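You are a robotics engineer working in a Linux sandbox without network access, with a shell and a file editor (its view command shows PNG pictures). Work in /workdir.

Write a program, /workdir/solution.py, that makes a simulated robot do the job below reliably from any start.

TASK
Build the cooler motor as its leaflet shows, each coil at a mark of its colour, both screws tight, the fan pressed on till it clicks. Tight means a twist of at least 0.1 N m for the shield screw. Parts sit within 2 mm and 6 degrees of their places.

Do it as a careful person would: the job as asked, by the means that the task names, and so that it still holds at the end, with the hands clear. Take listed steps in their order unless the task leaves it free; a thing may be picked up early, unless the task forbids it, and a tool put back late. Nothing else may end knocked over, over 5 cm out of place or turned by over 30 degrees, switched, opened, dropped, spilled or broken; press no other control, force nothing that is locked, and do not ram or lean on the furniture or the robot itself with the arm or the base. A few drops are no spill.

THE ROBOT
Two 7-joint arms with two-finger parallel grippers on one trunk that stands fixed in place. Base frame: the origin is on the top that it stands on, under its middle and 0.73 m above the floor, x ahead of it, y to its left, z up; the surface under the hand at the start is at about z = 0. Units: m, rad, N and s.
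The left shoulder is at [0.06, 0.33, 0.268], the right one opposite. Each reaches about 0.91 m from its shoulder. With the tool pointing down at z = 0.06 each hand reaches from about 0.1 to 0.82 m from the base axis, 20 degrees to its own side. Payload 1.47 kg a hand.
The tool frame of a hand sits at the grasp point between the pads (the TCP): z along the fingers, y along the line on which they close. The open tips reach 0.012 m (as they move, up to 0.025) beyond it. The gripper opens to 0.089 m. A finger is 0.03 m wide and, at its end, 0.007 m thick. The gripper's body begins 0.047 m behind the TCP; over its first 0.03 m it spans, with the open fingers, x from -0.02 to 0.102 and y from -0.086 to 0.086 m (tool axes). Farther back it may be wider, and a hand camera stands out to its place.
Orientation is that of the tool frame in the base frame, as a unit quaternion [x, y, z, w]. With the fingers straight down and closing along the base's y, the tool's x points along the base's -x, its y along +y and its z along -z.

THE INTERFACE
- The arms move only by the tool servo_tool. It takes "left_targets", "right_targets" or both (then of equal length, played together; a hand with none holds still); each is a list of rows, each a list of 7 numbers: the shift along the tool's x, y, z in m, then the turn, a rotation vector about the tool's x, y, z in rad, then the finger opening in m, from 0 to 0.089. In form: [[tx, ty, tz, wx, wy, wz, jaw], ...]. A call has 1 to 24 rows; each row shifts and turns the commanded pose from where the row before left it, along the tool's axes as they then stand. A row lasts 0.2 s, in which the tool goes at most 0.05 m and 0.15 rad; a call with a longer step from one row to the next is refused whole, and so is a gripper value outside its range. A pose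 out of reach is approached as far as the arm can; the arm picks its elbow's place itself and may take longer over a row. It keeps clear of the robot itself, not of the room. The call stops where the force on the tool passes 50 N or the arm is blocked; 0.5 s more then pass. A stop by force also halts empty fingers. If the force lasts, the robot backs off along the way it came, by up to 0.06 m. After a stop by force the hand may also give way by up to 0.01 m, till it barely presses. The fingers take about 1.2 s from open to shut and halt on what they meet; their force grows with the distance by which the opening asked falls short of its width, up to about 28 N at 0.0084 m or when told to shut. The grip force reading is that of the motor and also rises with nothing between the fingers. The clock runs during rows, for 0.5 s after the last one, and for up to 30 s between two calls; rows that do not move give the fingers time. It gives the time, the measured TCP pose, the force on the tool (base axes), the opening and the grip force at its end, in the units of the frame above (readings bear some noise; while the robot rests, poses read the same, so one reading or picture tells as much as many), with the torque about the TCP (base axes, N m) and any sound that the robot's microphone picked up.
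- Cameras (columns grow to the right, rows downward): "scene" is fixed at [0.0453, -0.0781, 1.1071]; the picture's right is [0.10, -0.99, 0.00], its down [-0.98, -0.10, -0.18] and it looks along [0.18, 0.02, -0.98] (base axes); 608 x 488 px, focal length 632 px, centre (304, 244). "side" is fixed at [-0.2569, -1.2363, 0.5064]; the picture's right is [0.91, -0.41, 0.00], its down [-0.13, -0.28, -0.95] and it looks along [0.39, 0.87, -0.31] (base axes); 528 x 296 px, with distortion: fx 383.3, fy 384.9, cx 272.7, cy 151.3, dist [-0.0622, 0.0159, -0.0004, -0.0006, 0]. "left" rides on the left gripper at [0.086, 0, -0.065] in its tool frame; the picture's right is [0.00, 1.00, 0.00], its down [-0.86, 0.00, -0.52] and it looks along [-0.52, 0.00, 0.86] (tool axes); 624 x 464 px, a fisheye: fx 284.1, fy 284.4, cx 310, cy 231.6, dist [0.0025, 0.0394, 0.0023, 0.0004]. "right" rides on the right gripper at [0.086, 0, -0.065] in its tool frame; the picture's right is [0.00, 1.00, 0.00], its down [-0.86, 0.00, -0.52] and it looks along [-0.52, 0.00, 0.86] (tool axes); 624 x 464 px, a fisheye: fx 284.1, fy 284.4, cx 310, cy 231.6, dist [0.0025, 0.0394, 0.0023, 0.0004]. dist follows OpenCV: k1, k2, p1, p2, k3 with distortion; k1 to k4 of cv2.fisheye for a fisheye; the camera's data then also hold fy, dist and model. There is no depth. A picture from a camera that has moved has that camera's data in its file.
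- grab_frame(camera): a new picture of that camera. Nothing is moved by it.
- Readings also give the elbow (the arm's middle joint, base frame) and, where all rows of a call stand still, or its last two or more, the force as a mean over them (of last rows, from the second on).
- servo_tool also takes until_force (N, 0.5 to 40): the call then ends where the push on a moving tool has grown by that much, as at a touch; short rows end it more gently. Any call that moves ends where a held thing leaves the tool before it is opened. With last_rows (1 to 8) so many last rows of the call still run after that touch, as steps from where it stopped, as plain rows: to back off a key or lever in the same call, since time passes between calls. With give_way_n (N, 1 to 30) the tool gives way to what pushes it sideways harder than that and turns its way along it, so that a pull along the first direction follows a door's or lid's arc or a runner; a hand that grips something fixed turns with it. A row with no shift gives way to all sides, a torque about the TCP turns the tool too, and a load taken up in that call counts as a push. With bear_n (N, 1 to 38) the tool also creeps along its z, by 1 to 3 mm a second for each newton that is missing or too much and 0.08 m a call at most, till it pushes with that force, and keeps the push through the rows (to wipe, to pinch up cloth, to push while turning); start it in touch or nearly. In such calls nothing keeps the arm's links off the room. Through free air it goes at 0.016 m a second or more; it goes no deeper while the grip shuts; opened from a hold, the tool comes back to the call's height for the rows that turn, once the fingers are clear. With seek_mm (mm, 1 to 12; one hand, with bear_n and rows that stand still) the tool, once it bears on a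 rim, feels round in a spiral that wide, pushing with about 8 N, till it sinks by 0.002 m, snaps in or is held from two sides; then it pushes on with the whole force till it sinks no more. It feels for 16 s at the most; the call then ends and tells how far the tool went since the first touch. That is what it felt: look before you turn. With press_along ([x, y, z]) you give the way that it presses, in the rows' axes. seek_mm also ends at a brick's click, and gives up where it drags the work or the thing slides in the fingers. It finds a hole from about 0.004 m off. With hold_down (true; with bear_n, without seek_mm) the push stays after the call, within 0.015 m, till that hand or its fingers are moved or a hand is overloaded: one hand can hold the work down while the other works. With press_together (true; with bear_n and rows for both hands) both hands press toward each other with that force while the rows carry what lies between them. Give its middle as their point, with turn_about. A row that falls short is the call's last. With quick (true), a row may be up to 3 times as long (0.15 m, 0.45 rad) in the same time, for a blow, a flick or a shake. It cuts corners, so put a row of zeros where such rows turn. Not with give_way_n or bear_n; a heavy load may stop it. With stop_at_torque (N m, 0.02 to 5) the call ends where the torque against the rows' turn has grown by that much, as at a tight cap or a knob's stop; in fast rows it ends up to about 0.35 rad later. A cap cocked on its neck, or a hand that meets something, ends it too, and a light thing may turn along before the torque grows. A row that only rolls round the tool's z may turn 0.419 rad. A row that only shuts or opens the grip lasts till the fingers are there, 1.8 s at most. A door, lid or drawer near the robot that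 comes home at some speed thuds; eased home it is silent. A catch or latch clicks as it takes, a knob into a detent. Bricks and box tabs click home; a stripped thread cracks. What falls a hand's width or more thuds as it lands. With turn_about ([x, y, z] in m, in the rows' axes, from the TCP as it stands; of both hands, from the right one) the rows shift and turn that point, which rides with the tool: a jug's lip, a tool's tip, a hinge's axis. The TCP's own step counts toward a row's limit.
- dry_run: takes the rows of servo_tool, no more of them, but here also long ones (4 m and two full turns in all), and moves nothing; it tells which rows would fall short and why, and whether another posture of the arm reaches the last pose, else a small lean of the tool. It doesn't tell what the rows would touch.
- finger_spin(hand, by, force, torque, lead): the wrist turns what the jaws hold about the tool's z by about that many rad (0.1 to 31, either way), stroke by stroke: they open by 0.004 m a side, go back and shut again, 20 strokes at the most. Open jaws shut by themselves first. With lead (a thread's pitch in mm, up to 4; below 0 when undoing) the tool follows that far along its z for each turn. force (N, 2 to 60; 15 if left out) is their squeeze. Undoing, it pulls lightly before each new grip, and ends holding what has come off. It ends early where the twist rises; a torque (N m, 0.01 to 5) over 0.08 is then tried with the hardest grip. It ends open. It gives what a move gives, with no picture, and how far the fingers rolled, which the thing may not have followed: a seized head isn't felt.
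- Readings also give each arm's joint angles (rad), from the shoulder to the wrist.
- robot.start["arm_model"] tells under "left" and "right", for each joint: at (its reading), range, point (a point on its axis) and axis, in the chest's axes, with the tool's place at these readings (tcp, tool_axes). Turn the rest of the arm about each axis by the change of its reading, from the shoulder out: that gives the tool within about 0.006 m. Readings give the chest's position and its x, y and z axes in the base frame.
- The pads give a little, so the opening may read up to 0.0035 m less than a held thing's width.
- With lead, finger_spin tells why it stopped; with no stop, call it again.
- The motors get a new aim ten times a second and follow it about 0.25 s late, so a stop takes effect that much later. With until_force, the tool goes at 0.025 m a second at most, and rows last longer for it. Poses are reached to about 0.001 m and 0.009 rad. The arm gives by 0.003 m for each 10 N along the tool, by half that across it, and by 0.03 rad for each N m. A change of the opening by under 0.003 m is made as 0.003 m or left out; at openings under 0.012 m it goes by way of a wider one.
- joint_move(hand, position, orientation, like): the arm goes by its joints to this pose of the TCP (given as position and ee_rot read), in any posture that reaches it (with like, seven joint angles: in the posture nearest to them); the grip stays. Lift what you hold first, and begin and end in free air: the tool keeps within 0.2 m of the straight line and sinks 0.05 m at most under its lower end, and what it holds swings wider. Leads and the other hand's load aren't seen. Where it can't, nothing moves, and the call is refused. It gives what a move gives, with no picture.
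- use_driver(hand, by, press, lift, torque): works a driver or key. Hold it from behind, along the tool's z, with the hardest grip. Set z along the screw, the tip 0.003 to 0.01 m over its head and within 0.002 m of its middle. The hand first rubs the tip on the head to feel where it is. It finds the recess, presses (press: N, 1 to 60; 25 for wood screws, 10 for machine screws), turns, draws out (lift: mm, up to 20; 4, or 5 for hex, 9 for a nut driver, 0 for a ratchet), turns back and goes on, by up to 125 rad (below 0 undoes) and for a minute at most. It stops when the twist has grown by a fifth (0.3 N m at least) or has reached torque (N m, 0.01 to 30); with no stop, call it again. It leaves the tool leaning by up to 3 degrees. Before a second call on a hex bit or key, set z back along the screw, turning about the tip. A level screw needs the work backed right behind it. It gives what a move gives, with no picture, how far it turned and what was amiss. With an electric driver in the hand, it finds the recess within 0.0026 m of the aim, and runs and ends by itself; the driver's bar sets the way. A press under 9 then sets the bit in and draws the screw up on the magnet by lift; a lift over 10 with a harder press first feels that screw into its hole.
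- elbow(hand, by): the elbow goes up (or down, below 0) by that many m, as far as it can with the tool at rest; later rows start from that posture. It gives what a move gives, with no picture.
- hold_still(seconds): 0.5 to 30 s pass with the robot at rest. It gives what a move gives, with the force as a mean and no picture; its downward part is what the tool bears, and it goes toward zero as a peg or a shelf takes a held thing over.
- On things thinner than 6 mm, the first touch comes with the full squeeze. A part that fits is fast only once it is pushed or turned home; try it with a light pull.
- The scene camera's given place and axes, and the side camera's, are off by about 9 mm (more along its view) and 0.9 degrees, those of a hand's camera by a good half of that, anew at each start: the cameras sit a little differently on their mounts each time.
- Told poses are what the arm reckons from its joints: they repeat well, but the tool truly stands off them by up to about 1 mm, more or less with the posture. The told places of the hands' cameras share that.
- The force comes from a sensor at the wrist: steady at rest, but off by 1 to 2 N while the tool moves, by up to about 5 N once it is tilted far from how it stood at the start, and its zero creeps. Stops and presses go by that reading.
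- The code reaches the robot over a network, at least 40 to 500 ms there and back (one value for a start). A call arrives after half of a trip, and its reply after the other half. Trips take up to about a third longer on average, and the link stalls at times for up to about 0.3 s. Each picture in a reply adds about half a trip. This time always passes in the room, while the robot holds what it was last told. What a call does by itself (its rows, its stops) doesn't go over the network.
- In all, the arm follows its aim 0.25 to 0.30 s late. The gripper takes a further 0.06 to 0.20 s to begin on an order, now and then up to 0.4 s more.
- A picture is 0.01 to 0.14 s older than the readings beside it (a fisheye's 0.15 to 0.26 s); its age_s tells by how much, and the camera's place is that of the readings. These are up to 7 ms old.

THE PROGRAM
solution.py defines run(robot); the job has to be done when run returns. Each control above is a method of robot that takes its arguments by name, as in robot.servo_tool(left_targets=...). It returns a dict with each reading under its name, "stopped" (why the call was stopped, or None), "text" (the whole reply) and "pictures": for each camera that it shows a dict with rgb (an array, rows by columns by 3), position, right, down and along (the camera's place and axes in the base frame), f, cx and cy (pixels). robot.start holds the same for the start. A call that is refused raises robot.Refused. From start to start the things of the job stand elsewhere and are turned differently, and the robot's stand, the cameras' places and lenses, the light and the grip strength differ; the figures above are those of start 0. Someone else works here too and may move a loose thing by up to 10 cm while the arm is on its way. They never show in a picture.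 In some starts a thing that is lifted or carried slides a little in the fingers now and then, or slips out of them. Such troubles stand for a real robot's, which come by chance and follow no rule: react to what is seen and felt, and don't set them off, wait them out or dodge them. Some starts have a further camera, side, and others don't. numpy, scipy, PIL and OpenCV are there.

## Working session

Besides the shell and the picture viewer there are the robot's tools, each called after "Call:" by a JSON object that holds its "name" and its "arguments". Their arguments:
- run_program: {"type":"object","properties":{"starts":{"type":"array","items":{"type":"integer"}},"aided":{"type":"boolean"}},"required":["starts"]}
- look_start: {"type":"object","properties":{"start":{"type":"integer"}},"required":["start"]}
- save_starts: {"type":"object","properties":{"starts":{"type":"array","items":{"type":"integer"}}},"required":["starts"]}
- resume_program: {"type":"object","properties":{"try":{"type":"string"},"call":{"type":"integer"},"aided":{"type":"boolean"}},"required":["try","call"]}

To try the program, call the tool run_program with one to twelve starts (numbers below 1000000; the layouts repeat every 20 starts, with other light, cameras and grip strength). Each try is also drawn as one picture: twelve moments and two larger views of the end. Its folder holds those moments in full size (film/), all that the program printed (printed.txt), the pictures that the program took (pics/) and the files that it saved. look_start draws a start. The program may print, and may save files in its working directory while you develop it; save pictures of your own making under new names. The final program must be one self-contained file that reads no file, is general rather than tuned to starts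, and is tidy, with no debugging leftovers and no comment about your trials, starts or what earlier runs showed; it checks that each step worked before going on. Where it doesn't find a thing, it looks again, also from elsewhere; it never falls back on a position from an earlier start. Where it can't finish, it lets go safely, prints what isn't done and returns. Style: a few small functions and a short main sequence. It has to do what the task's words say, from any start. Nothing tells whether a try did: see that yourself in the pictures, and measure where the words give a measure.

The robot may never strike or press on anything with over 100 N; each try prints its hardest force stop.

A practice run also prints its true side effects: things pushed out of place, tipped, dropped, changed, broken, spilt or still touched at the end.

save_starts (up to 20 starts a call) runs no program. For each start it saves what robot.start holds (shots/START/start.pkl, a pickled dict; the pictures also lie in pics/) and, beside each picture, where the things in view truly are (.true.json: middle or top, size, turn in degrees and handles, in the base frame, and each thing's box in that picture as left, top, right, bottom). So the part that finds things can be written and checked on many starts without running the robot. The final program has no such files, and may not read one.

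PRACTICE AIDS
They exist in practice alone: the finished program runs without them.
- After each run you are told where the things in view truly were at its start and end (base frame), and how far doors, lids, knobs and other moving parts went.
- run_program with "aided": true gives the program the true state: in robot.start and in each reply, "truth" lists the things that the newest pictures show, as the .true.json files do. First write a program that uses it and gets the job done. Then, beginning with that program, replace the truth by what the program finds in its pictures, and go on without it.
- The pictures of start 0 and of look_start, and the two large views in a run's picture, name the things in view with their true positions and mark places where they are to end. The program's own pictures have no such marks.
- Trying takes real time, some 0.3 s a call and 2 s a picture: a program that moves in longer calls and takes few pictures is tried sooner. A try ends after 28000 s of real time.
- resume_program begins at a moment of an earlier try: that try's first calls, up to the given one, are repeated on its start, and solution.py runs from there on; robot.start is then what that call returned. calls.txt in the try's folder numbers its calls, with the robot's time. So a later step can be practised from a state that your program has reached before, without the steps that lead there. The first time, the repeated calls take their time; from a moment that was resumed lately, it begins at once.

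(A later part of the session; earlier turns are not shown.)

```bash
cd /workdir; ls; wc -l src/*.py
```

```text
build.sh
cache_020_start13.pkl
cache_020_start16.pkl
cache_020_start2.pkl
cache_020_start3.pkl
cache_021_start0.pkl
cam.py
dev.py
dry_all.pkl
dry_pts.pkl
dry_pts2.pkl
dry_pts3.pkl
e1.py
e10.py
e11.py
e12.py
e2.py
e3.py
e4.py
e5.py
e6.py
e7.py
e8.py
e9.py
ed.py
lg.py
lib.py
mk.sh
mont.py
o1.txt
o2.txt
off.pkl
old_e_arm.py
pics
pm.py
runs
screws.pkl
shots
solution.py
src
start0
t1.py
t10.py
t11.py
t12.py
t13.py
t14.py
t15.py
t16.py
t17.py
t18.py
t19.py
t2.py
t20.py
t21.py
t22.py
t23.py
t24.py
t25.py
t26.py
t27.py
t28.py
t29.py
t3.py
t30.py
t31.py
t32.py
t33.py
t34.py
t35.py
t36.py
t37.py
t38.py
t39.py
t4.py
t40.py
t41.py
t42.py
t43.py
t44.py
t45.py
t46.py
t47.py
t48.py
t49.py
t5.py
t50.py
t51.py
t52.py
t53.py
t54.py
t55.py
t56.py
t57.py
t58.py
t59.py
t6.py
t60.py
t61.py
t62.py
t63.py
t64.py
t7.py
t8.py
t9.py
tints.pkl
tints2.pkl
tl.py
top.txt
v
watch.sh
x1.py
x2.py
x_collect.py
x_map.py
x_probe.py
xdev.py
xlib.py
  173 src/a_geometry.py
  139 src/b_things.py
  340 src/c_vision.py
  175 src/d_arm.py
  202 src/e_bench.py
  281 src/f_moves.py
  224 src/g_handling.py
  157 src/h_fitting.py
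  161 src/i_driving.py
   40 src/z_main.py
 1892 total
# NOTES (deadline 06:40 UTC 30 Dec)
Leaflet: 1 housing; 2 washer in pocket; 3 bearing; 4 4x red coils; 5 4x yellow; 6 rotor (long shaft up); 7 spacer; 8 bearing; 9 shield; 10 2 screws; 11 slinger; 12 fan.
Layouts: rotor tilted 31deg in layout 10, lying (over the driver) in 16; shield elsewhere in 3, 18.
servo_tool gives no pictures. call ~0.5s real, picture 0.7 s real. tools: xlib.py (dev Arm class), mont.py (montage), tl.py (truth tables)
Rows are relative to persistent COMMANDED pose (track it myself). Fingertip reach beyond TCP: gap .089:.0124 .07:.0186 .05:.0226 .036:.0244 <=.026:.025
J7 dead zone = camera facing own arm base; use joint_move(like=canonical q3=0 IK; Kin class in xlib). cam.py = View class + BA on housing marks (start0 left cam delta ~[-.0023 .0052 -.0107 .005 -.0014 -.0061] cam frame)
Housing start0 centre (.355,-.089) marks r=.0527 z~.0406. Screws: phillips pan heads. washer/bearings on pedestals w/ pegs. pm.py = montage of pkl snaps
Motion: deadband 1mm/0.009rad (aim updates only when cmd differs by that), then lands with ~0.3mm random error. joint_move is absolute (within .3mm).
Coil (frame: truth centre, +x=tenon, truth yaw): shoe x -12.7..-9.6 (+-7.5, z8..32); white plate x -9.5..-8.1 (+-9.7); tape top z40 x -5.6..4.9 (halfwidth 10.5..12.9); copper back x=7.3; tenon to x=13.3 halfwidth 2.9->5.
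Housing: top z40, octagon inner r43.5, outer 55, slot mouth +-3.9, back r49.0 +-5.8, marks r50.3..54.8 +-6.1, bosses r66 OD15 top z40, pocket r13.3 chamfer to 14.4
WORKED (aided): washer: tips z13, grip, touch floor (z10) over pocket, open -> seats at z5..7. coil: radial grip tips z33 offset -1mm (gap reads .0165), TCP at r=.0341, lower to TCP z .075, open to .024 -> falls to z10..
Housing is LOOSE (slides at ~9N). Canonical posture can't reach r<~0.2 from own base (q4 limit), max r~0.72.
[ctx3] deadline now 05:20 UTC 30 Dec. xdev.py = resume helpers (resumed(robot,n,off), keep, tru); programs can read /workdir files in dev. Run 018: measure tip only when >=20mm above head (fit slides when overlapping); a
Run 019: use_driver WORKED on 1 screw (4 calls, 40 rad, stop 'the twist has grown', head top 60->54). Driver slid 8mm out of grip meanwhile -> touch tip on hub top for length before each aim; grip deeper (tips 60mm from 
Plan ctx3: holds table (bite, depth, lean, pad offset) x symmetries, lazy by cost; overhead look + hover look for pick, same for place; after release touch top w/ fingertips (height check/press) + picture; keep shallow c
src now: a_geometry b_things c_vision d_arm e_bench f_moves (survey/calibrate/find/travel); note() = debug print to strip at the end
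[ctx4] wrote src/g_handling.py (holds, pick, lay_down, relay), h_fitting.py (Step, insert, press_home, fit), i_driving.py; main goes to src/z_main.py (build.sh: lib = a..y)
mk.sh "STOP=k; RESUME=('0NN_startS',job)" builds dev solution (xdev.py harness: log.txt, snapN.jpg, states.pkl, views.pkl in the run folder; resume at the call no. printed in '===== job' lines). t21/t22/t24 = offline pla
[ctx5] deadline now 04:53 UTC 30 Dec
rail searched first w/ 'laden' colour; fit() verifies by touch only; harness guard MAXT troubles; t27/t28/t30 offline search checks
Run 022 (0,2,3 parallel; 35 min): washer/bearing/coils/relay work. Found: in-hand refine drifts along line of sight (freeze x, ry); proud bias -0.9; leaflet fit off 10-20mm -> false bearings/screws; arms can't come near 
Run 023 = dry_run probe, accidentally unaided (counts 1 in tally as 'other version'); use aided for probes
Self-collision (runs 024/025 dry_run): other arm's column: keep all hand points >=0.17 from its axis; own base: fingers as 2 spheres tool(0.003,+-0.044,-0.008) >=0.0907 from base+(0.014,0) (open fingers); own arm reaches
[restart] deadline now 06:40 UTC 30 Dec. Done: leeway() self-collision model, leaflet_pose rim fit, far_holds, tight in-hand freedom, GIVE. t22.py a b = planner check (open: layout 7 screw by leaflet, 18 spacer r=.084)
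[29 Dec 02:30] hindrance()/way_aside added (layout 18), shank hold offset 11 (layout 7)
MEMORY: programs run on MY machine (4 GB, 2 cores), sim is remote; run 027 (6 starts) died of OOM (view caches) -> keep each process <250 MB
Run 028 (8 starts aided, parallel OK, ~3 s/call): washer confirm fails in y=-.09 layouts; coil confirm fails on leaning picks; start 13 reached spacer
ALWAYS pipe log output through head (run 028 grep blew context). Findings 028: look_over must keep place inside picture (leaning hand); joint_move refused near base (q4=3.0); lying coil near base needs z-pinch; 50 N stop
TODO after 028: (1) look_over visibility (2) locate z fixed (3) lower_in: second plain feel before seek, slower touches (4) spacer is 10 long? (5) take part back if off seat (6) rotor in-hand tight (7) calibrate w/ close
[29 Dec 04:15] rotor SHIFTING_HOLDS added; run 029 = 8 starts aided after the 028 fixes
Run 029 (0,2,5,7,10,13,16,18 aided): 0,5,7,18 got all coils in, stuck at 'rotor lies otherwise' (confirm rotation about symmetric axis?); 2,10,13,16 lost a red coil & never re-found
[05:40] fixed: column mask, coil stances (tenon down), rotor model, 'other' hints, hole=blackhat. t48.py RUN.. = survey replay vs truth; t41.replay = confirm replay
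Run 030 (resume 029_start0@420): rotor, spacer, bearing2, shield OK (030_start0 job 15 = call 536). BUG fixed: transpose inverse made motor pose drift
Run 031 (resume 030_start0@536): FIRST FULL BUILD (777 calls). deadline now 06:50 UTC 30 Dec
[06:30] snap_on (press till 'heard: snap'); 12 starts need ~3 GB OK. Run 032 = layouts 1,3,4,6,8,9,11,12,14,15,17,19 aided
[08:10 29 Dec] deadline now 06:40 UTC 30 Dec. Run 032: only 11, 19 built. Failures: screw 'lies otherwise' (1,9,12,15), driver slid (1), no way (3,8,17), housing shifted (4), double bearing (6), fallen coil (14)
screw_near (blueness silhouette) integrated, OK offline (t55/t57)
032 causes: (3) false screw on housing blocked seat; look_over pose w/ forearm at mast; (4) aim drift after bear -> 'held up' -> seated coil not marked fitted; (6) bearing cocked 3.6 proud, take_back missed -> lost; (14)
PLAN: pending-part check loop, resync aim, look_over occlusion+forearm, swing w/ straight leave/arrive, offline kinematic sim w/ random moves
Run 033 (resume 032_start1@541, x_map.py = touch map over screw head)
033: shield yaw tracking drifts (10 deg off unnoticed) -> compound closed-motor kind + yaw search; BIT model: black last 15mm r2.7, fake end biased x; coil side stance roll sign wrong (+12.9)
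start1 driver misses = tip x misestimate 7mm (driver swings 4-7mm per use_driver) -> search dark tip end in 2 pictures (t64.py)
```

```bash
cd /workdir; cat src/a_geometry.py src/b_things.py
```

```text
"""Builds the cooler motor of the leaflet with two arms and their hand cameras."""
import re
from contextlib import suppress
from dataclasses import dataclass
from functools import lru_cache
from itertools import islice, product

import cv2
import numpy as np
from numpy.linalg import inv as inverse
from scipy.optimize import least_squares
from scipy.spatial import ConvexHull
from scipy.spatial.transform import Rotation

MM, DOWN = 0.001, np.array([0, 0, -1.0])


# ---------------------------------------------------------------- poses (4 x 4) and solids

def pose(axes=np.eye(3), place=(0, 0, 0)):
    matrix = np.eye(4)
    matrix[:3, :3], matrix[:3, 3] = axes, place
    return matrix


def shift(x=0.0, y=0.0, z=0.0):
    return pose(place=(x, y, z))


def turn(axis, degrees):
    return pose(Rotation.from_euler(axis, degrees, degrees=True).as_matrix())


def carried(at, points):
    return np.asarray(points) @ at[:3, :3].T + at[:3, 3]


def nudged(at, step):
    """The pose moved by step[:3] and turned about its own origin by step[3:], in base axes."""
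    return pose(Rotation.from_rotvec(step[3:]).as_matrix() @ at[:3, :3], at[:3, 3] + step[:3])


def step_between(start, end):
    return np.r_[end[:3, 3] - start[:3, 3], Rotation.from_matrix(end[:3, :3] @ start[:3, :3].T).as_rotvec()]


def length(vector):
    return float(np.linalg.norm(vector))


def unit(vector):
    return vector / np.linalg.norm(vector, axis=-1, keepdims=True)


def heading(vector):
    return float(np.degrees(np.arctan2(vector[1], vector[0])))


def apart(first, second):
    """The level distance between two poses."""
    return length(first[:2, 3] - second[:2, 3])


class Solid:
    """A convex body of one colour, from its corners in mm."""

    def __init__(self, corners, colour, smooth=False):
        self.corners, self.colour, self.smooth = np.array(corners, float) * MM, colour, smooth
        planes = np.unique(ConvexHull(self.corners).equations.round(6), axis=0).astype(np.float32)
        self.normals, self.offsets = planes[:, :3], planes[:, 3]
        self.centre = self.corners.mean(0)
        self.radius = np.linalg.norm(self.corners - self.centre, axis=1).max()
        axis = np.abs(self.normals).argmax(1)
        self.sides = 2 * axis + (self.normals[np.arange(len(axis)), axis] > 0)
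        if smooth:
            self.sides[axis < 2] = 0

    def placed(self, at):
        return Solid(carried(at, self.corners) / MM, self.colour, self.smooth)


def rod(colour, z, radius, top_radius=None, x=0.0, y=0.0):
    """An upright cylinder or cone."""
    count = 16 if radius < 10 else 24 if radius < 30 else 48
    angles = np.arange(count) * 2 * np.pi / count
    return Solid([(x + r * np.cos(a), y + r * np.sin(a), height) for a in angles
                  for r, height in zip((radius, top_radius or radius), z)], colour, smooth=True)


def slab(colour, x, y, z, far_y=None):
    """A box, whose width may change along x."""
    return Solid([(a, b, c) for a, ys in zip(x, (y, far_y or y)) for b in ys for c in z], colour)


def prism(colour, outline, z):
    return Solid([(x, y, height) for x, y in outline for height in z], colour)


def tube(start, end, radius):
    """A cylinder round the line between two points in m, reaching a little past both."""
    axes = Rotation.align_vectors([end - start], [(0, 0, 1)])[0].as_matrix()
    return rod("any", (-0.6 * radius, length(end - start) / MM + 0.6 * radius), radius).placed(pose(axes, start))


def both(half):
    return -half, half


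def cast(solids, at, eye, rays):
    """For each unit ray: the distance to the first face met, and that face's number (-1 for none)."""
    eye, rays = carried(inverse(at), eye), (rays @ at[:3, :3]).astype(np.float32)
    depth, face = np.full(len(rays), np.inf, np.float32), np.full(len(rays), -1)
    for solid, number in zip(solids, np.cumsum([0] + [len(solid.sides) for solid in solids])):
        towards = (solid.centre - eye).astype(np.float32)
        near = np.flatnonzero(towards @ towards - (rays @ towards) ** 2 < solid.radius ** 2)
        slope = solid.normals @ rays[near].T
        reach = -(solid.offsets + solid.normals @ eye.astype(np.float32))[:, None] / (slope + 1e-12)
        entering = np.where(slope < 0, reach, -np.inf)
        first = entering.max(0)
        hit = (first > 0) & (first < np.where(slope > 0, reach, np.inf).min(0)) & (first < depth[near])
        depth[near[hit]] = first[hit]
        face[near[hit]] = number + entering[:, hit].argmax(0)
    return depth, face


def clearance(solids, at, points, enough=0.03):
    """How far the points keep off the solids, up to `enough`; below 0 where one is inside."""
    points, least = carried(inverse(at), points), enough
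    for solid in solids:
        near = points[np.linalg.norm(points - solid.centre, axis=1) < solid.radius + least]
        if len(near):
            least = min(least, float((near @ solid.normals.T + solid.offsets).max(1).min()))
    return least


def skin(solids, spacing):
    """Points all over the solids' surfaces."""
    points = []
    for solid in solids:
        for a, b, c in solid.corners[ConvexHull(solid.corners).simplices]:
            count = int(max(length(b - a), length(c - a), length(c - b)) / spacing) + 2
            u, v = np.mgrid[:count, :count].reshape(2, -1, 1) / (count - 1)
            points.append((a + u * (b - a) + v * (c - a))[(u + v)[:, 0] < 1.001])
    points = np.concatenate(points)
    return points[np.unique((points / spacing * 1.5).round(), axis=0, return_index=True)[1]]


def finger_reach(gap):
    """How far the fingertips stand beyond the TCP at this opening."""
    return float(np.interp(gap, [0.026, 0.036, 0.05, 0.07, 0.089], [0.025, 0.0244, 0.0226, 0.0186, 0.0124]))


@lru_cache(maxsize=None)
def gripper(gap_mm):
    """The gripper in its tool frame: two tips, two fingers, two links, body, box, wrist, camera."""
    half, tip = gap_mm / 2, finger_reach(gap_mm * MM) / MM
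    sides = (1, -1)
    return ([slab("tool", both(15), (s * half, s * (half + 7)), (tip - 11, tip)) for s in sides]
            + [slab("tool", both(15), (s * half, s * (half + 12.5)), (tip - 47, tip - 11)) for s in sides]
            + [Solid([(x, s * y, z) for x in both(13) for y, z in (
                (half + 2, tip - 40), (half + 22, tip - 33), (50 + 0.38 * gap_mm, -42),
                (50 + 0.38 * gap_mm, -68), (8, -68))], "tool") for s in sides]
            + [Solid([(s * x, y, z) for s in sides for y in both(52)
                      for x, z in ((22, -47), (35, -62), (35, -155))], "tool"),
               slab("tool", (-52, -30), both(18), (-112, -75)),
               rod("tool", (-250, -155), 46),
               slab("tool", (30, 108), both(18), (-110, -47))])


@lru_cache(maxsize=None)
def gripper_skin(gap_mm):
    solids = gripper(gap_mm)
    return np.concatenate([skin(solids[:4], 0.004), skin(solids[4:], 0.012)])


# ---------------------------------------------------------------- the things of the job (sizes in mm)

@dataclass(eq=False)
class Kind:
    """A shape about its own middle, the ways it can rest (a tilt, and turns to try), the turns that leave it
    looking the same, its telltale colour and the size of the spot that has it, and how many of it there are."""
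    name: str
    solids: list
    stances: list = ()
    twins: list = (np.eye(4),)
    key: str = "any"
    spot: float = 8
    count: int = 1

    def __post_init__(self):
        self.corners = np.concatenate([solid.corners for solid in self.solids])
        self.radius = np.linalg.norm(self.corners, axis=1).max()
        self.skins = [skin([solid], 0.03) if solid.radius > 0.06 else solid.corners for solid in self.solids]
        self.normals = np.concatenate([solid.normals for solid in self.solids])
        faces = [(solid.colour, side) for solid in self.solids for side in solid.sides]
        self.colours = np.array([colour for colour, _ in faces] + ["none"])
        self.regions = np.array([faces.index(face) for face in faces] + [-1])

    def foot(self, at):
        return carried(at, self.corners)[:, 2].min()

    def resting(self, at, floor=0.0):
        """The pose, lowered or raised till the shape stands on a floor of that height."""
        return shift(z=floor - self.foot(at)) @ at

    def poses(self, place, floor=0.0, stance=0):
        tilt, angles = self.stances[stance]
        return [self.resting(shift(*place) @ turn("z", angle) @ tilt, floor) for angle in angles]

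    def stance_of(self, at):
        return int(np.argmax([max((at @ twin)[2, :3] @ tilt[2, :3] for twin in self.twins) for tilt, _ in self.stances]))

    def nearest_twin(self, at, wanted):
        return max((at @ twin for twin in self.twins), key=lambda twin: (twin * wanted)[:3, :3].sum())


def ring(colour, radius, half, bore, bore_colour="hole"):
    return [rod(colour, both(half), radius), rod(bore_colour, both(half + 0.02), bore)]


def coil(tape):
    return [slab("iron", (-12.7, -9.6), both(7.5), both(12)),
            slab("white", (-9.5, -8.1), both(9.7), both(17.5)),
            slab("copper", (-8.1, 7.3), both(9.4), both(18.8), both(12.4)),
            slab(tape, (-5.6, 4.9), both(10.5), both(20), both(12.9)),
            slab("iron", (7.3, 13.3), both(2.9), both(12), both(5.1))]


def around(solid, angles):
    return [solid.placed(turn("z", angle)) for angle in angles]


def turns(step, span=360):
    return range(0, span, step)


def twins(step, flips=(0,)):
    return [turn("z", angle) @ turn("x", flip) for angle in turns(step) for flip in flips]


UPRIGHT, LYING = np.eye(4), turn("y", 90)
RING_STANCES, RING_TWINS = [(UPRIGHT, [0]), (LYING, turns(20, 180))], twins(15, (0, 180))
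COIL_STANCES = [(UPRIGHT, turns(15)), (turn("y", -90), turns(15, 180)), (turn("y", 90), turns(15, 180)),
                *[(turn("x", 90) @ turn("z", roll), turns(15)) for roll in (12.9, -129.4)]]
ON_ITS_SIDE = 3  # the last of these in which a coil is set down
MARK_RADIUS, MARK_HEIGHT, LUG_RADIUS, COIL_RADIUS, PEG_HEIGHT = 0.0527, 0.0422, 0.066, 0.035, 0.014

WASHER = Kind("washer", ring("blue", 13, 1, 7.7, "any"), RING_STANCES[:1], RING_TWINS, "blue")
BEARING = Kind("bearing", [rod("steel", both(4), 13), rod("seal", both(4.01), 11), rod("steel", both(4.02), 6.8),
                           rod("hole", both(4.03), 5.2)], RING_STANCES, RING_TWINS, "seal", 7, 2)
RED_COIL = Kind("red coil", coil("red"), COIL_STANCES, twins(360, (0, 180)), "red", 8, 4)
YELLOW_COIL = Kind("yellow coil", coil("yellow"), COIL_STANCES, twins(360, (0, 180)), "yellow", 8, 4)
ROTOR = Kind("rotor", [rod("core", (-32.5, -6.5), 21.8), rod("grey", (-34.2, -4.8), 20), rod("steel", (-42.2, 26.8), 5),
                       rod("steel", (26.8, 42.2), 4)],
             [(UPRIGHT, [0]), (turn("y", 28), turns(20)), (LYING, turns(15))], twins(15), "grey", 12)
SPACER = Kind("spacer", ring("brass", 8, 4.5, 5.2), RING_STANCES, RING_TWINS, "brass", 5)
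SHIELD = Kind("shield", [rod("teal", (-13, 0), 56), rod("teal", (0, 5), 56, 19), rod("teal", (5, 13), 19),
                         rod("hole", (13, 13.02), 6)]
              + [solid for y in both(66) for solid in (rod("teal", (-13, -5), 7.5, y=y),
                                                       rod("any", (-5, -4.98), 3.4, y=y))]
              + [slab("teal", both(5), both(66), (-13, -5.05))], [(UPRIGHT, turns(6, 180))], twins(180), "teal", 30)
CLOSED = Kind("closed motor", [*SHIELD.solids[:3], rod("other", (-55, -13), 54.8), slab("other", both(5), both(66), (-55, -5.05))]
              + [solid for y in both(66) for solid in (rod("other", (-55, -5), 7.5, y=y), rod("any", (-5, 2), 5, y=y))],
              key="teal", spot=10)  # in the shield's frame
SCREW = Kind("screw", [rod("screw", (8, 12), 5.5), rod("screw", (-12, 8), 3)],
             [(turn("y", 81), turns(9)), (turn("y", 180), [0])], twins(15), "screw", 5, 2)
SLINGER = Kind("slinger", ring("black", 13, 3, 4, "any"), RING_STANCES, RING_TWINS, "black")
FAN = Kind("fan", [rod("cream", both(10), 12), rod("any", both(10.02), 4.2)]
           + around(prism("cream", [(x, s * y) for x, y in ((11, 4.5), (33, 12), (42, 6.5)) for s in (1, -1)], (-6, -3)),
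                    turns(60)),
           [(UPRIGHT, turns(10, 60))], twins(60), "cream", 20)
DRIVER = Kind("driver", [rod("red", (-102, -96), 10, 14.5), rod("red", (-96, -85), 14.5, 16), rod("black", (-85, -50), 16),
                         rod("black", (-50, -23), 16, 12.5), rod("red", (-23, 0), 12.5), rod("any", (0, 87), 2.6),
                         rod("black", (87, 98.5), 2.7), rod("black", (98.5, 102), 2.7, 0.7)],
              [(turn("y", 93.7), turns(6))], twins(90), "black", 12)
HOUSING = Kind("housing", [rod("teal", (-21, -16), 55)] + [rod("teal", both(21), 7.5, y=y) for y in both(66)]
               + around(slab("teal", (13.6, 50), both(5.7), (-16, -11), both(20.8)), turns(45))
               + [solid for s in (1, -1) for solid in around(prism("stator", [
                   (43.5, s * 3.9), (43.5, s * 18), (50.8, s * 21), (53.1, s * 14.4), (54.5, s * 7.7)], (-11, 21)), turns(45))]
               + around(slab("stator", (49, 54.8), both(7.7), (-11, 21)), turns(45))
               + around(slab("red", (50.3, 54.8), both(6.1), (21, 21.2)), turns(90))
               + around(slab("yellow", (50.3, 54.8), both(6.1), (21, 21.2)), (45, 135, 225, 315)),
               [(UPRIGHT, turns(6, 180))], twins(180), "teal", 25)
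BLOCK = Kind("block", [slab("brown", both(25), both(75), both(7.5)), slab("any", both(11), both(97), (-7.5, -3))],
             [(UPRIGHT, turns(6, 180))], twins(180), "brown", 25)
RAIL = Kind("rail", [slab("laden", both(17.5), both(85), both(4)), slab("tab", both(11), both(107), (-4, 0.5)),
                     slab("laden", both(9), both(71), (4, 10))], [(UPRIGHT, turns(6, 180))], twins(180), "brown", 25)
LEAFLET = Kind("leaflet", [Solid([(x, y, z) for y in both(210) for x, z in ((-97, -132), (97, -132), (58, 133))],
                                 "card"), slab("any", both(105), both(215), (-132, -131))], [(UPRIGHT, range(-40, 41, 4))], key="card", spot=80)
TIP = np.array([0, 0, 0.102])
BIT = Kind("driver's bit", [solid.placed(shift(*-TIP)) for solid in DRIVER.solids[-3:]])
BIT.radius = 0.012  # only its end is looked at
POST = Kind("post", [rod("any", (0, 45), 52), slab("any", (-40, 62), both(30), (45, 125)), rod("any", (125, 600), 22)])
COLUMN = Kind("arm's column", [rod("any", (0, 12), 65), rod("any", (12, 300), 50),
                               rod("any", (0, 40), 35, x=-75)])


@dataclass(eq=False)
class Thing:
    kind: Kind
    at: np.ndarray
    score: float = 0.0
    fitted: bool = False  # a part of the motor by now
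    tried: tuple = ()  # tool poses from which it was reached for

    @property
    def place(self):
        return self.at[:3, 3]

    @property
    def top(self):
        return carried(self.at, self.kind.corners)[:, 2].max()
```

```bash
cd /workdir; cat src/d_arm.py src/e_bench.py
```

```text
# ---------------------------------------------------------------- the arms

OPEN, SPARE, LONGEST_STRETCH = 0.089, 0.007, 0.635


class Trouble(Exception):
    """A step did not go as planned and has to be tried anew."""


@dataclass(eq=False)
class Hold:
    tool: np.ndarray  # in the thing's frame
    width: float
    cost: float
    opening: float  # on the way to the thing


def tool_down(place, camera_heading, pitch=0.0):
    """Fingers down, the camera on the side of that heading; pitch swings the fingers toward the camera's side."""
    return shift(*place) @ turn("z", camera_heading) @ turn("x", 180) @ turn("y", pitch)


class Arm:
    """One arm: `tool` is where it stands, `aim` where it was told to, `grasp` the held thing's pose in the tool."""

    def __init__(self, robot, side):
        self.robot, self.side = robot, side
        model, chest = robot.start["arm_model"][side], np.array(robot.start["chest position"])
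        self.zero, self.limits = np.array(model["at"]), np.array(model["range"])
        self.axes, self.pivots = unit(np.array(model["axis"])), np.array(model["point"]) + chest
        self.zero_tool = pose(Rotation.from_matrix(np.array(model["tool_axes"]).T).as_matrix(), model["tcp"] + chest)
        self.base = self.pivots[0] * (1, 1, 0)
        self.offset, self.mounts, self.held, self.grasp = np.zeros(6), [], None, None
        self.parked = self.clicked = self.halted = False
        self.read(robot.start)
        self.aim, self.jaw = self.tool, OPEN

    def read(self, reply):
        self.tool = pose(Rotation.from_quat(reply[f"{self.side}_ee_rot"]).as_matrix(), reply[f"{self.side}_position"])
        self.gap, self.angles = reply[f"{self.side}_finger_gap"], np.array(reply[f"{self.side}_joint angles"])
        self.push = reply[f"{self.side}_ft_force"][2]
        self.clicked |= bool(re.search("heard:.*(snap|click)", reply["text"]))
        if self.held:
            self.held.at = self.tool @ self.grasp
            if self.gap < 0.003 or "left the tool" in (reply["stopped"] or ""):
                lost, self.held, self.aim = self.held, None, self.tool
                lost.score = 0.0
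                raise Trouble(f"the {lost.kind.name} slipped out")
        return reply

    def view(self, picture, links):
        """The view for a picture just taken; the camera's told place is steadier than the tool's."""
        self.mounts.append(inverse(self.tool) @ told_pose(picture))
        mount = np.mean(self.mounts, axis=0)
        self.mount = pose(Rotation.from_matrix(mount[:3, :3]).as_matrix(), mount[:3, 3])
        return View(picture, told_pose(picture) @ inverse(self.mount), self.gap, self.offset, links)

    def unmasked(self, view):
        """The same view with the held thing left in it."""
        return View(view.picture, view.tool, self.gap, self.offset)

    def outline(self):
        """Points of the gripper and its load, in the tool frame."""
        hand = gripper_skin(round(max(self.gap, self.jaw) / MM))
        return np.r_[hand, carried(self.grasp, self.held.kind.corners)] if self.held else hand

    def links(self, with_hand):
        pivots = self.chain(self.angles[None])[1][0]
        hand = [tube(pivots[4], self.tool[:3, 3], 110)] if with_hand else []
        return [tube(pivots[1], pivots[3], 65), tube(pivots[3], pivots[4], 65)] + hand

    def chain(self, angles):
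        """For rows of joint angles: the tool poses, a point on each joint's axis, and these axes."""
        at, pivots, axes = np.tile(np.eye(4), (len(angles), 1, 1)), [], []
        for pivot, axis, change in zip(self.pivots, self.axes, (angles - self.zero).T):
            pivots.append(at[:, :3, :3] @ pivot + at[:, :3, 3])
            axes.append(at[:, :3, :3] @ axis)
            joint = np.tile(np.eye(4), (len(angles), 1, 1))
            joint[:, :3, :3] = Rotation.from_rotvec(change[:, None] * axis).as_matrix()
            joint[:, :3, 3] = pivot - joint[:, :3, :3] @ pivot
            at = at @ joint
        return at @ self.zero_tool, np.stack(pivots, 1), np.stack(axes, 1)

    def postures(self, tools):
        """Joint angles for each tool pose, and how awkward they are (infinite where out of reach)."""
        tools = np.array(tools)
        wrists = tools[:, :3, 3] - 0.25 * tools[:, :3, 2] - self.base
        angles = np.tile([0, 0.2, 0, 1.4, 0, 1.2, 0], (len(tools), 1))
        angles[:, 0] = np.arctan2(wrists[:, 1], wrists[:, 0]) * self.axes[0, 2]
        at, _, axes = self.chain(angles)
        angles[:, 6] = np.arctan2((np.cross(at[:, :3, 0], tools[:, :3, 0]) * axes[:, 6]).sum(1),
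                                  (at[:, :3, 0] * tools[:, :3, 0]).sum(1))
        ease, bounded = np.array([1, 1, 0.15, 1, 1, 1, 1]), [1, 3, 5]
        for _ in range(25):
            at, pivots, axes = self.chain(angles)
            turning = Rotation.from_matrix(tools[:, :3, :3] @ at[:, :3, :3].transpose(0, 2, 1)).as_rotvec()
            error = np.c_[tools[:, :3, 3] - at[:, :3, 3], 0.3 * turning]
            rates = np.concatenate([np.cross(axes, at[:, None, :3, 3] - pivots), 0.3 * axes], 2) * ease[:, None]
            step = (rates @ np.linalg.solve(rates.transpose(0, 2, 1) @ rates + 1e-4 * np.eye(6), error[..., None]))[..., 0]
            angles += ease * step / np.maximum(1, 2 * np.abs(step).max(1, keepdims=True))
            angles[:, bounded] = np.clip(angles[:, bounded], *(self.limits[bounded] + (0.08, -0.08)).T)
        angles = (angles + np.pi) % (2 * np.pi) - np.pi
        spare = np.minimum(angles - self.limits[:, 0], self.limits[:, 1] - angles)
        stretch = np.linalg.norm(pivots[:, 4] - pivots[:, 1], axis=1)
        cost = (np.abs(angles[:, 2]) + 0.3 * np.abs(angles[:, 4]) + 3 * np.maximum(0.4 - spare, 0).sum(1)
                + 30 * np.maximum(stretch - 0.6, 0) + 0.05 * np.abs(angles[:, 6]))
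        reached = (np.linalg.norm(error, axis=1) < 0.001) & (spare.min(1) > 0.07) & (stretch < LONGEST_STRETCH)
        return angles, np.where(reached, cost, np.inf)

    def short_of(self, tool):
        return length(step_between(self.tool, tool) * (1, 1, 1, 0.1, 0.1, 0.1))

    def jump(self, tool, angles):
        """Goes there by the joints; False if the robot finds no way."""
        try:
            self.read(self.robot.joint_move(
                hand=self.side, position=tool[:3, 3].tolist(), like=np.clip(angles, *self.limits.T).tolist(),
                orientation=Rotation.from_matrix(tool[:3, :3]).as_quat().tolist()))
        except self.robot.Refused:
            return False
        arrived = self.short_of(tool) < 0.004
        self.aim, self.parked = tool if arrived else self.tool, False
        return arrived

    def rows(self, rows, **options):
        targets = [[*map(float, row), float(self.jaw)] for row in rows]
        return self.read(self.robot.servo_tool(**{f"{self.side}_targets": targets}, **options))

    def feel(self, tool, force=3, pace=0.0012):
        """Goes there in a straight line at `pace` m a row till it meets that force; gives the way left."""
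        whole = step_between(self.aim, tool)
        count = int(max(length(whole[:3]) / pace, length(whole[3:]) / 0.14)) + 1
        way = [nudged(self.aim, whole * index / count) for index in range(count + 1)]
        for first in range(0, count, 24):
            part = way[first:first + 25]
            stopped = self.rows([step_between(np.eye(4), inverse(a) @ b) for a, b in zip(part, part[1:])],
                                **{"until_force": force} if force else {})["stopped"]
            self.aim = part[-1]
            if stopped:
                along = unit(whole[:3] + 1e-9)
                on_line = shift(*along * (along @ (self.tool - self.aim)[:3, 3])) @ self.aim
                self.aim = on_line if "row's line" in stopped else self.tool
                break
        self.halted = bool(stopped)
        if not stopped and self.short_of(self.aim) > 0.002:
            self.aim = self.tool
        return self.short_of(tool)

    def slide(self, tool, force=None):
        """Goes there in a straight line that should be free."""
        if self.feel(tool, force, pace=0.025) > 0.004 and (self.halted or self.feel(tool, force, pace=0.025) > 0.004):
            raise Trouble(f"the {self.side} hand was held up")

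    def rise(self, height):
        self.feel(shift(z=height) @ self.aim, force=None, pace=0.02)

    def grip(self, opening):
        if opening != self.jaw:
            self.jaw = min(opening, OPEN)
            self.rows([np.zeros(6)])

    def hold(self):
        return Hold(inverse(self.grasp), self.gap, 0, self.gap + SPARE + 0.001)

    def release(self):
        self.held = None
        self.grip(self.hold().opening)

    def bear(self, way, force, **options):
        """Presses along a way in base axes."""
        reply = self.rows([np.zeros(6)] * 8, bear_n=force, press_along=(way @ self.tool[:3, :3]).tolist(), **options)
        self.aim = self.tool
        return reply


# ---------------------------------------------------------------- what is known of the bench

KINDS = (HOUSING, SHIELD, BLOCK, DRIVER, FAN, RED_COIL, YELLOW_COIL, ROTOR, RAIL, BEARING, WASHER, SPACER,
         SLINGER, SCREW)
SURE = 0.25  # the likeness from which a thing counts as seen
DEBUG = False


def best_views(views, place, radius, count):
    """The views that show most of what lies round a place, from nearest by."""
    def poorness(view):
        shown = view.shows(place + level_shifts(0.6 * radius, 3)).mean()
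        return (length(view.eye - place) ** 2 + 4 * radius ** 2) / (view.eye[2] * shown ** 2 + 1e-9)
    return [view for view in sorted(views, key=poorness)[:count] if poorness(view) < 100]


def square(place, reach):
    return [(middle - reach, middle + reach) for middle in place[:2]]


class Bench:
    """The arms and the things seen so far. A thing with a score of 0 has gone from its place."""

    def __init__(self, robot):
        self.robot, self.arms = robot, [Arm(robot, side) for side in ("left", "right")]
        self.stands = [Thing(POST, np.eye(4), 1)] + [Thing(COLUMN, shift(*arm.base), 1) for arm in self.arms]
        self.things, self.mistakes, self.area = [], [], ((-0.02, 0.72), (-0.6, 0.3))
        self.marks = {RED_COIL: [], YELLOW_COIL: []}
        self.unchecked = None  # the arm, the part and the hold of a part that was let go over its seat

    def other(self, arm):
        return self.arms[1 - self.arms.index(arm)]

    def look(self, arm, reply=None):
        reply = reply or self.robot.grab_frame(camera=arm.side)
        load = [solid.placed(arm.held.at) for solid in arm.held.kind.solids] if arm.held else []
        return arm.view(reply["pictures"][arm.side], load + arm.links(False) + self.other(arm).links(True))

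    def of(self, kind):
        return [thing for thing in self.things if thing.kind is kind]

    def near(self, place, reach, but=None):
        return [thing for thing in self.stands + self.things
                if thing is not but and thing.score and length(thing.place[:2] - place[:2]) < thing.kind.radius + reach]

    def room(self, tool, points, but=None):
        """How far these points of the tool keep off all things."""
        points = carried(tool, points)
        return min([0.03] + [clearance(thing.kind.solids, thing.at, points) for thing in self.near(tool[:3, 3], 0.25, but)])

    def floors(self, kind, place):
        """The heights on which a thing of that kind could rest about there."""
        supports = [thing for thing in self.near(place, 0.01) if thing.fitted or thing.kind in (RAIL, BLOCK)]
        if kind.radius > 0.03 or not supports:
            return {0.0, PEG_HEIGHT} if kind in (WASHER, BEARING) and not self.of(RAIL) else {0.0}
        rays = unit(level_shifts(0.005, 3) - (0, 0, 1))
        depths = [cast(thing.kind.solids, thing.at, place * (1, 1, 0) + (0, 0, 1), rays)[0] for thing in supports]
        return set(np.maximum(1 - np.min(depths, axis=0), 0).round(3).tolist())

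    def locate(self, kind, views, place, reach, but=None):
        """The likeliest thing of that kind near a place, if any. Colours tell where it is, edges how it lies."""
        views = best_views(views, place, kind.radius, 3)
        hiding, guesses, found = self.near(place, 0.08, but), [], []
        floors = self.floors(kind, place) if views else ()
        if kind is SCREW:
            screws = [screw_near(views, place, floor, max(reach, 0.01), hiding) for floor in floors]
            return max(screws, key=lambda screw: screw.score, default=None)
        for floor, stance in product(floors, range(len(kind.stances))):
            poses = best_poses(kind, kind.poses(place, floor, stance), views[:2], reach, hiding)
            unlike = [at for at in poses if length(step_between(poses[0], at)[3:]) > 0.7]
            guesses += [(likeness(kind, at, views[:2], hiding), at) for at in [poses[0], *unlike[:1]]]
        guesses.sort(key=lambda guess: -guess[0])
        for score, at in guesses[:4]:
            if score > max(0.3 * SURE, guesses[0][0] - 0.25):
                tilt = 2 if kind is ROTOR and at[2, 2] < 0.99 else 0.01  # it may lean on something
                for _ in range(3 if kind in (DRIVER, RAIL) else 1):
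                    at, explained = refine(kind, at, views[:2], (4, 4, 0.01, tilt, tilt, 10), hiding)
                thing = Thing(kind, at, likeness(kind, at, views, hiding))
                found.append((max(explained, 1) * (thing.score + 0.2), thing))
                if DEBUG: print("      ", kind.name, at[:3, 3].round(3), round(heading(at[:3, 0])), at[2].round(1)[:3], round(score, 2), round(thing.score, 2), round(explained))
        return max(found, key=lambda pair: pair[0], default=(0, None))[1]

    def taken(self, found):
        """Whether a known thing is where this one seems to be."""
        return any(clearance(thing.kind.solids, thing.at, found.place[None]) < 0
                   or clearance(thing.kind.solids, thing.at, carried(found.at, found.kind.corners)) < -0.3 * found.kind.radius
                   or (thing.kind.key == found.kind.key and apart(thing.at, found.at) < 0.8 * found.kind.radius)
                   for thing in self.near(found.place, 0.05))

    def merit(self, thing):
        """A find's score, which counts less in an unusual stance, and for a screw right beside other things:
        their edges look like one."""
        unusual = abs(thing.at[2, 2] - thing.kind.stances[0][0][2, 2]) > 0.5
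        crowded = thing.kind is SCREW and max(1 - self.room(thing.at, np.zeros((1, 3)), thing) / 0.015, 0)
        return thing.score / (1 + unusual + 2 * crowded)

    def search(self, kinds, views, area, on_top=False):
        """Adds what the views show of the things that are not yet known; with `on_top`, also on other things.
        A thing that has toppled may hide its telltale colour, so any unexplained spot is tried in the end."""
        for kind, colour in [(kind, kind.key) for kind in kinds] + [(kind, "other") for kind in kinds if kind.radius < 0.06]:
            missing = kind.count - len(self.of(kind))
            if not missing:
                continue
            hiding = [thing for thing in self.near(np.zeros(3), np.inf)
                      if not (thing.kind is RAIL and kind in (WASHER, BEARING))
                      and not (on_top and thing.kind in (RAIL, BLOCK, HOUSING, SHIELD) and colour != "other")]
            places, found = hints(kind, colour, views, area, hiding), []
            for place in places[:missing + 9]:
                if sum(self.merit(thing) > 1.8 * SURE for thing in found) < missing:
                    thing = self.locate(kind, views, place, 0.075 if kind is DRIVER else 0.5 * kind.radius)
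                    if thing and not self.taken(thing) and all(apart(thing.at, other.at) > 0.003 for other in found):
                        thing.score *= 0.7 ** sum(old.kind is kind and apart(old.at, thing.at) < 0.01 for old in self.mistakes)
                        found.append(thing)
            note(kind.name, colour, len(places), [(*t.place[:2].round(3).tolist(), round(t.score, 2)) for t in found])
            for thing in sorted(found, key=self.merit, reverse=True):
                inside = all(low < value < high for value, (low, high) in zip(thing.place, area))
                if inside and thing.score > SURE and len(self.of(kind)) < kind.count and not self.taken(thing):
                    self.things.append(thing)

    def place_leaflet(self, views):
        self.search([LEAFLET], views, ((0.3, 0.85), self.area[1]))
        for leaflet in self.of(LEAFLET):
            leaflet.at = leaflet_pose(leaflet.at, views)

    def track(self, thing, views, freedom):
        """The pose in these views of the motor's leading part, or None where the newest does not show it about there."""
        kind, hiding = self.seen_as(thing, 0.12)
        turned = best_poses(kind, [thing.at @ turn("z", angle) for angle in range(-15, 16, 3)], views, 0.005, hiding)[0]
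        starts = [thing.at, turned] if length(step_between(thing.at, turned) * (8, 8, 0, 0, 0, 1)) > 0.03 else [thing.at]
        at = max((refine(kind, start, views, freedom, hiding) for start in starts), key=lambda fit: fit[1])[0]
        voted = best_poses(kind, [at], views[-1:], 0.015, hiding)[0]
        scores = [likeness(kind, guess, views[-1:], hiding) for guess in (at, voted)]
        note("track", kind.name, np.round(scores, 2), (step_between(thing.at, at) * (1e3, 1e3, 1e3, 57, 57, 57)).round(1),
             round(apart(at, voted) * 1e3, 1), len(starts))
        return at if scores[0] > 0.4 * SURE and (apart(at, voted) < 0.004 or scores[0] > 0.85 * scores[1]) else None

    def seen_as(self, lead, reach):
        """The shape that the motor shows with this leading part, and the things round it that may hide some of it."""
        hiding = self.near(lead.place, reach, lead)
        if lead.kind is HOUSING:
            return HOUSING, hiding
        return CLOSED, [thing for thing in hiding if not (thing.fitted and thing.kind in (HOUSING, SCREW))]

    def confirm(self, thing, views):
        """Measures a loose thing afresh from near by."""
        found = self.locate(thing.kind, views, thing.place, 0.012, thing)
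        hiding = self.near(thing.place, 0.08, thing)
        if not found or found.score < 0.8 * SURE or likeness(thing.kind, found.at, views[-1:], hiding) < 0.4 * SURE:
            self.lose(thing)
            raise Trouble(f"the {thing.kind.name} is not where it was")
        at = thing.kind.nearest_twin(found.at, thing.at)
        step, thing.at, thing.score = step_between(thing.at, at), at, found.score
        note("confirm", thing.kind.name, round(found.score, 2), (step * (1e3, 1e3, 1e3, 57, 57, 57)).round(1))
        if length(step[3:]) > 0.4:
            raise Trouble(f"the {thing.kind.name} lies otherwise than it seemed")

    def lose(self, thing):
        thing.score, thing.fitted = 0.0, False
        self.mistakes.append(Thing(thing.kind, thing.at))

    def part(self, kind):
        return next((thing for thing in self.of(kind) if thing.fitted), None)

    @property
    def lead(self):
        """The part by which the motor is best seen."""
        return self.part(SHIELD) or self.part(HOUSING)

    @property
    def motor(self):
        """The motor's pose on the bench's top."""
        return shift(z=-self.lead.place[2]) @ self.lead.at

    def move_motor(self, change):
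        for thing in self.things:
            if thing.fitted:
                thing.at = change @ thing.at

    def track_motor(self, views):
        """Follows the motor, which stands loose."""
        lead = self.lead
        at = self.track(lead, views, (2, 2, 1 if len(views) > 1 else 0.1, 0.01, 0.01, 3))
        moved = at is None
        if moved:
            at = self.whereabouts(lead, views[-1:])
        self.move_motor(shift(z=lead.place[2] - at[2, 3]) @ at @ inverse(lead.at))
        if moved:
            raise Trouble("the motor is not where it was")

    def whereabouts(self, lead, views):
        """The pose of the motor's leading part after the motor has been moved."""
        kind, hiding = self.seen_as(lead, 0.25)
        hiding = [thing for thing in hiding if not thing.fitted]
        at = best_poses(kind, [lead.at @ turn("z", angle) for angle in range(-90, 90, 6)], views, 0.11, hiding)[0]
        at = refine(kind, at, views, (4, 4, 0.1, 0.01, 0.01, 8), hiding)[0]
        return at if likeness(kind, at, views, hiding) > 0.5 * SURE else lead.at


def note(*words):
    print("   ", *words)
```

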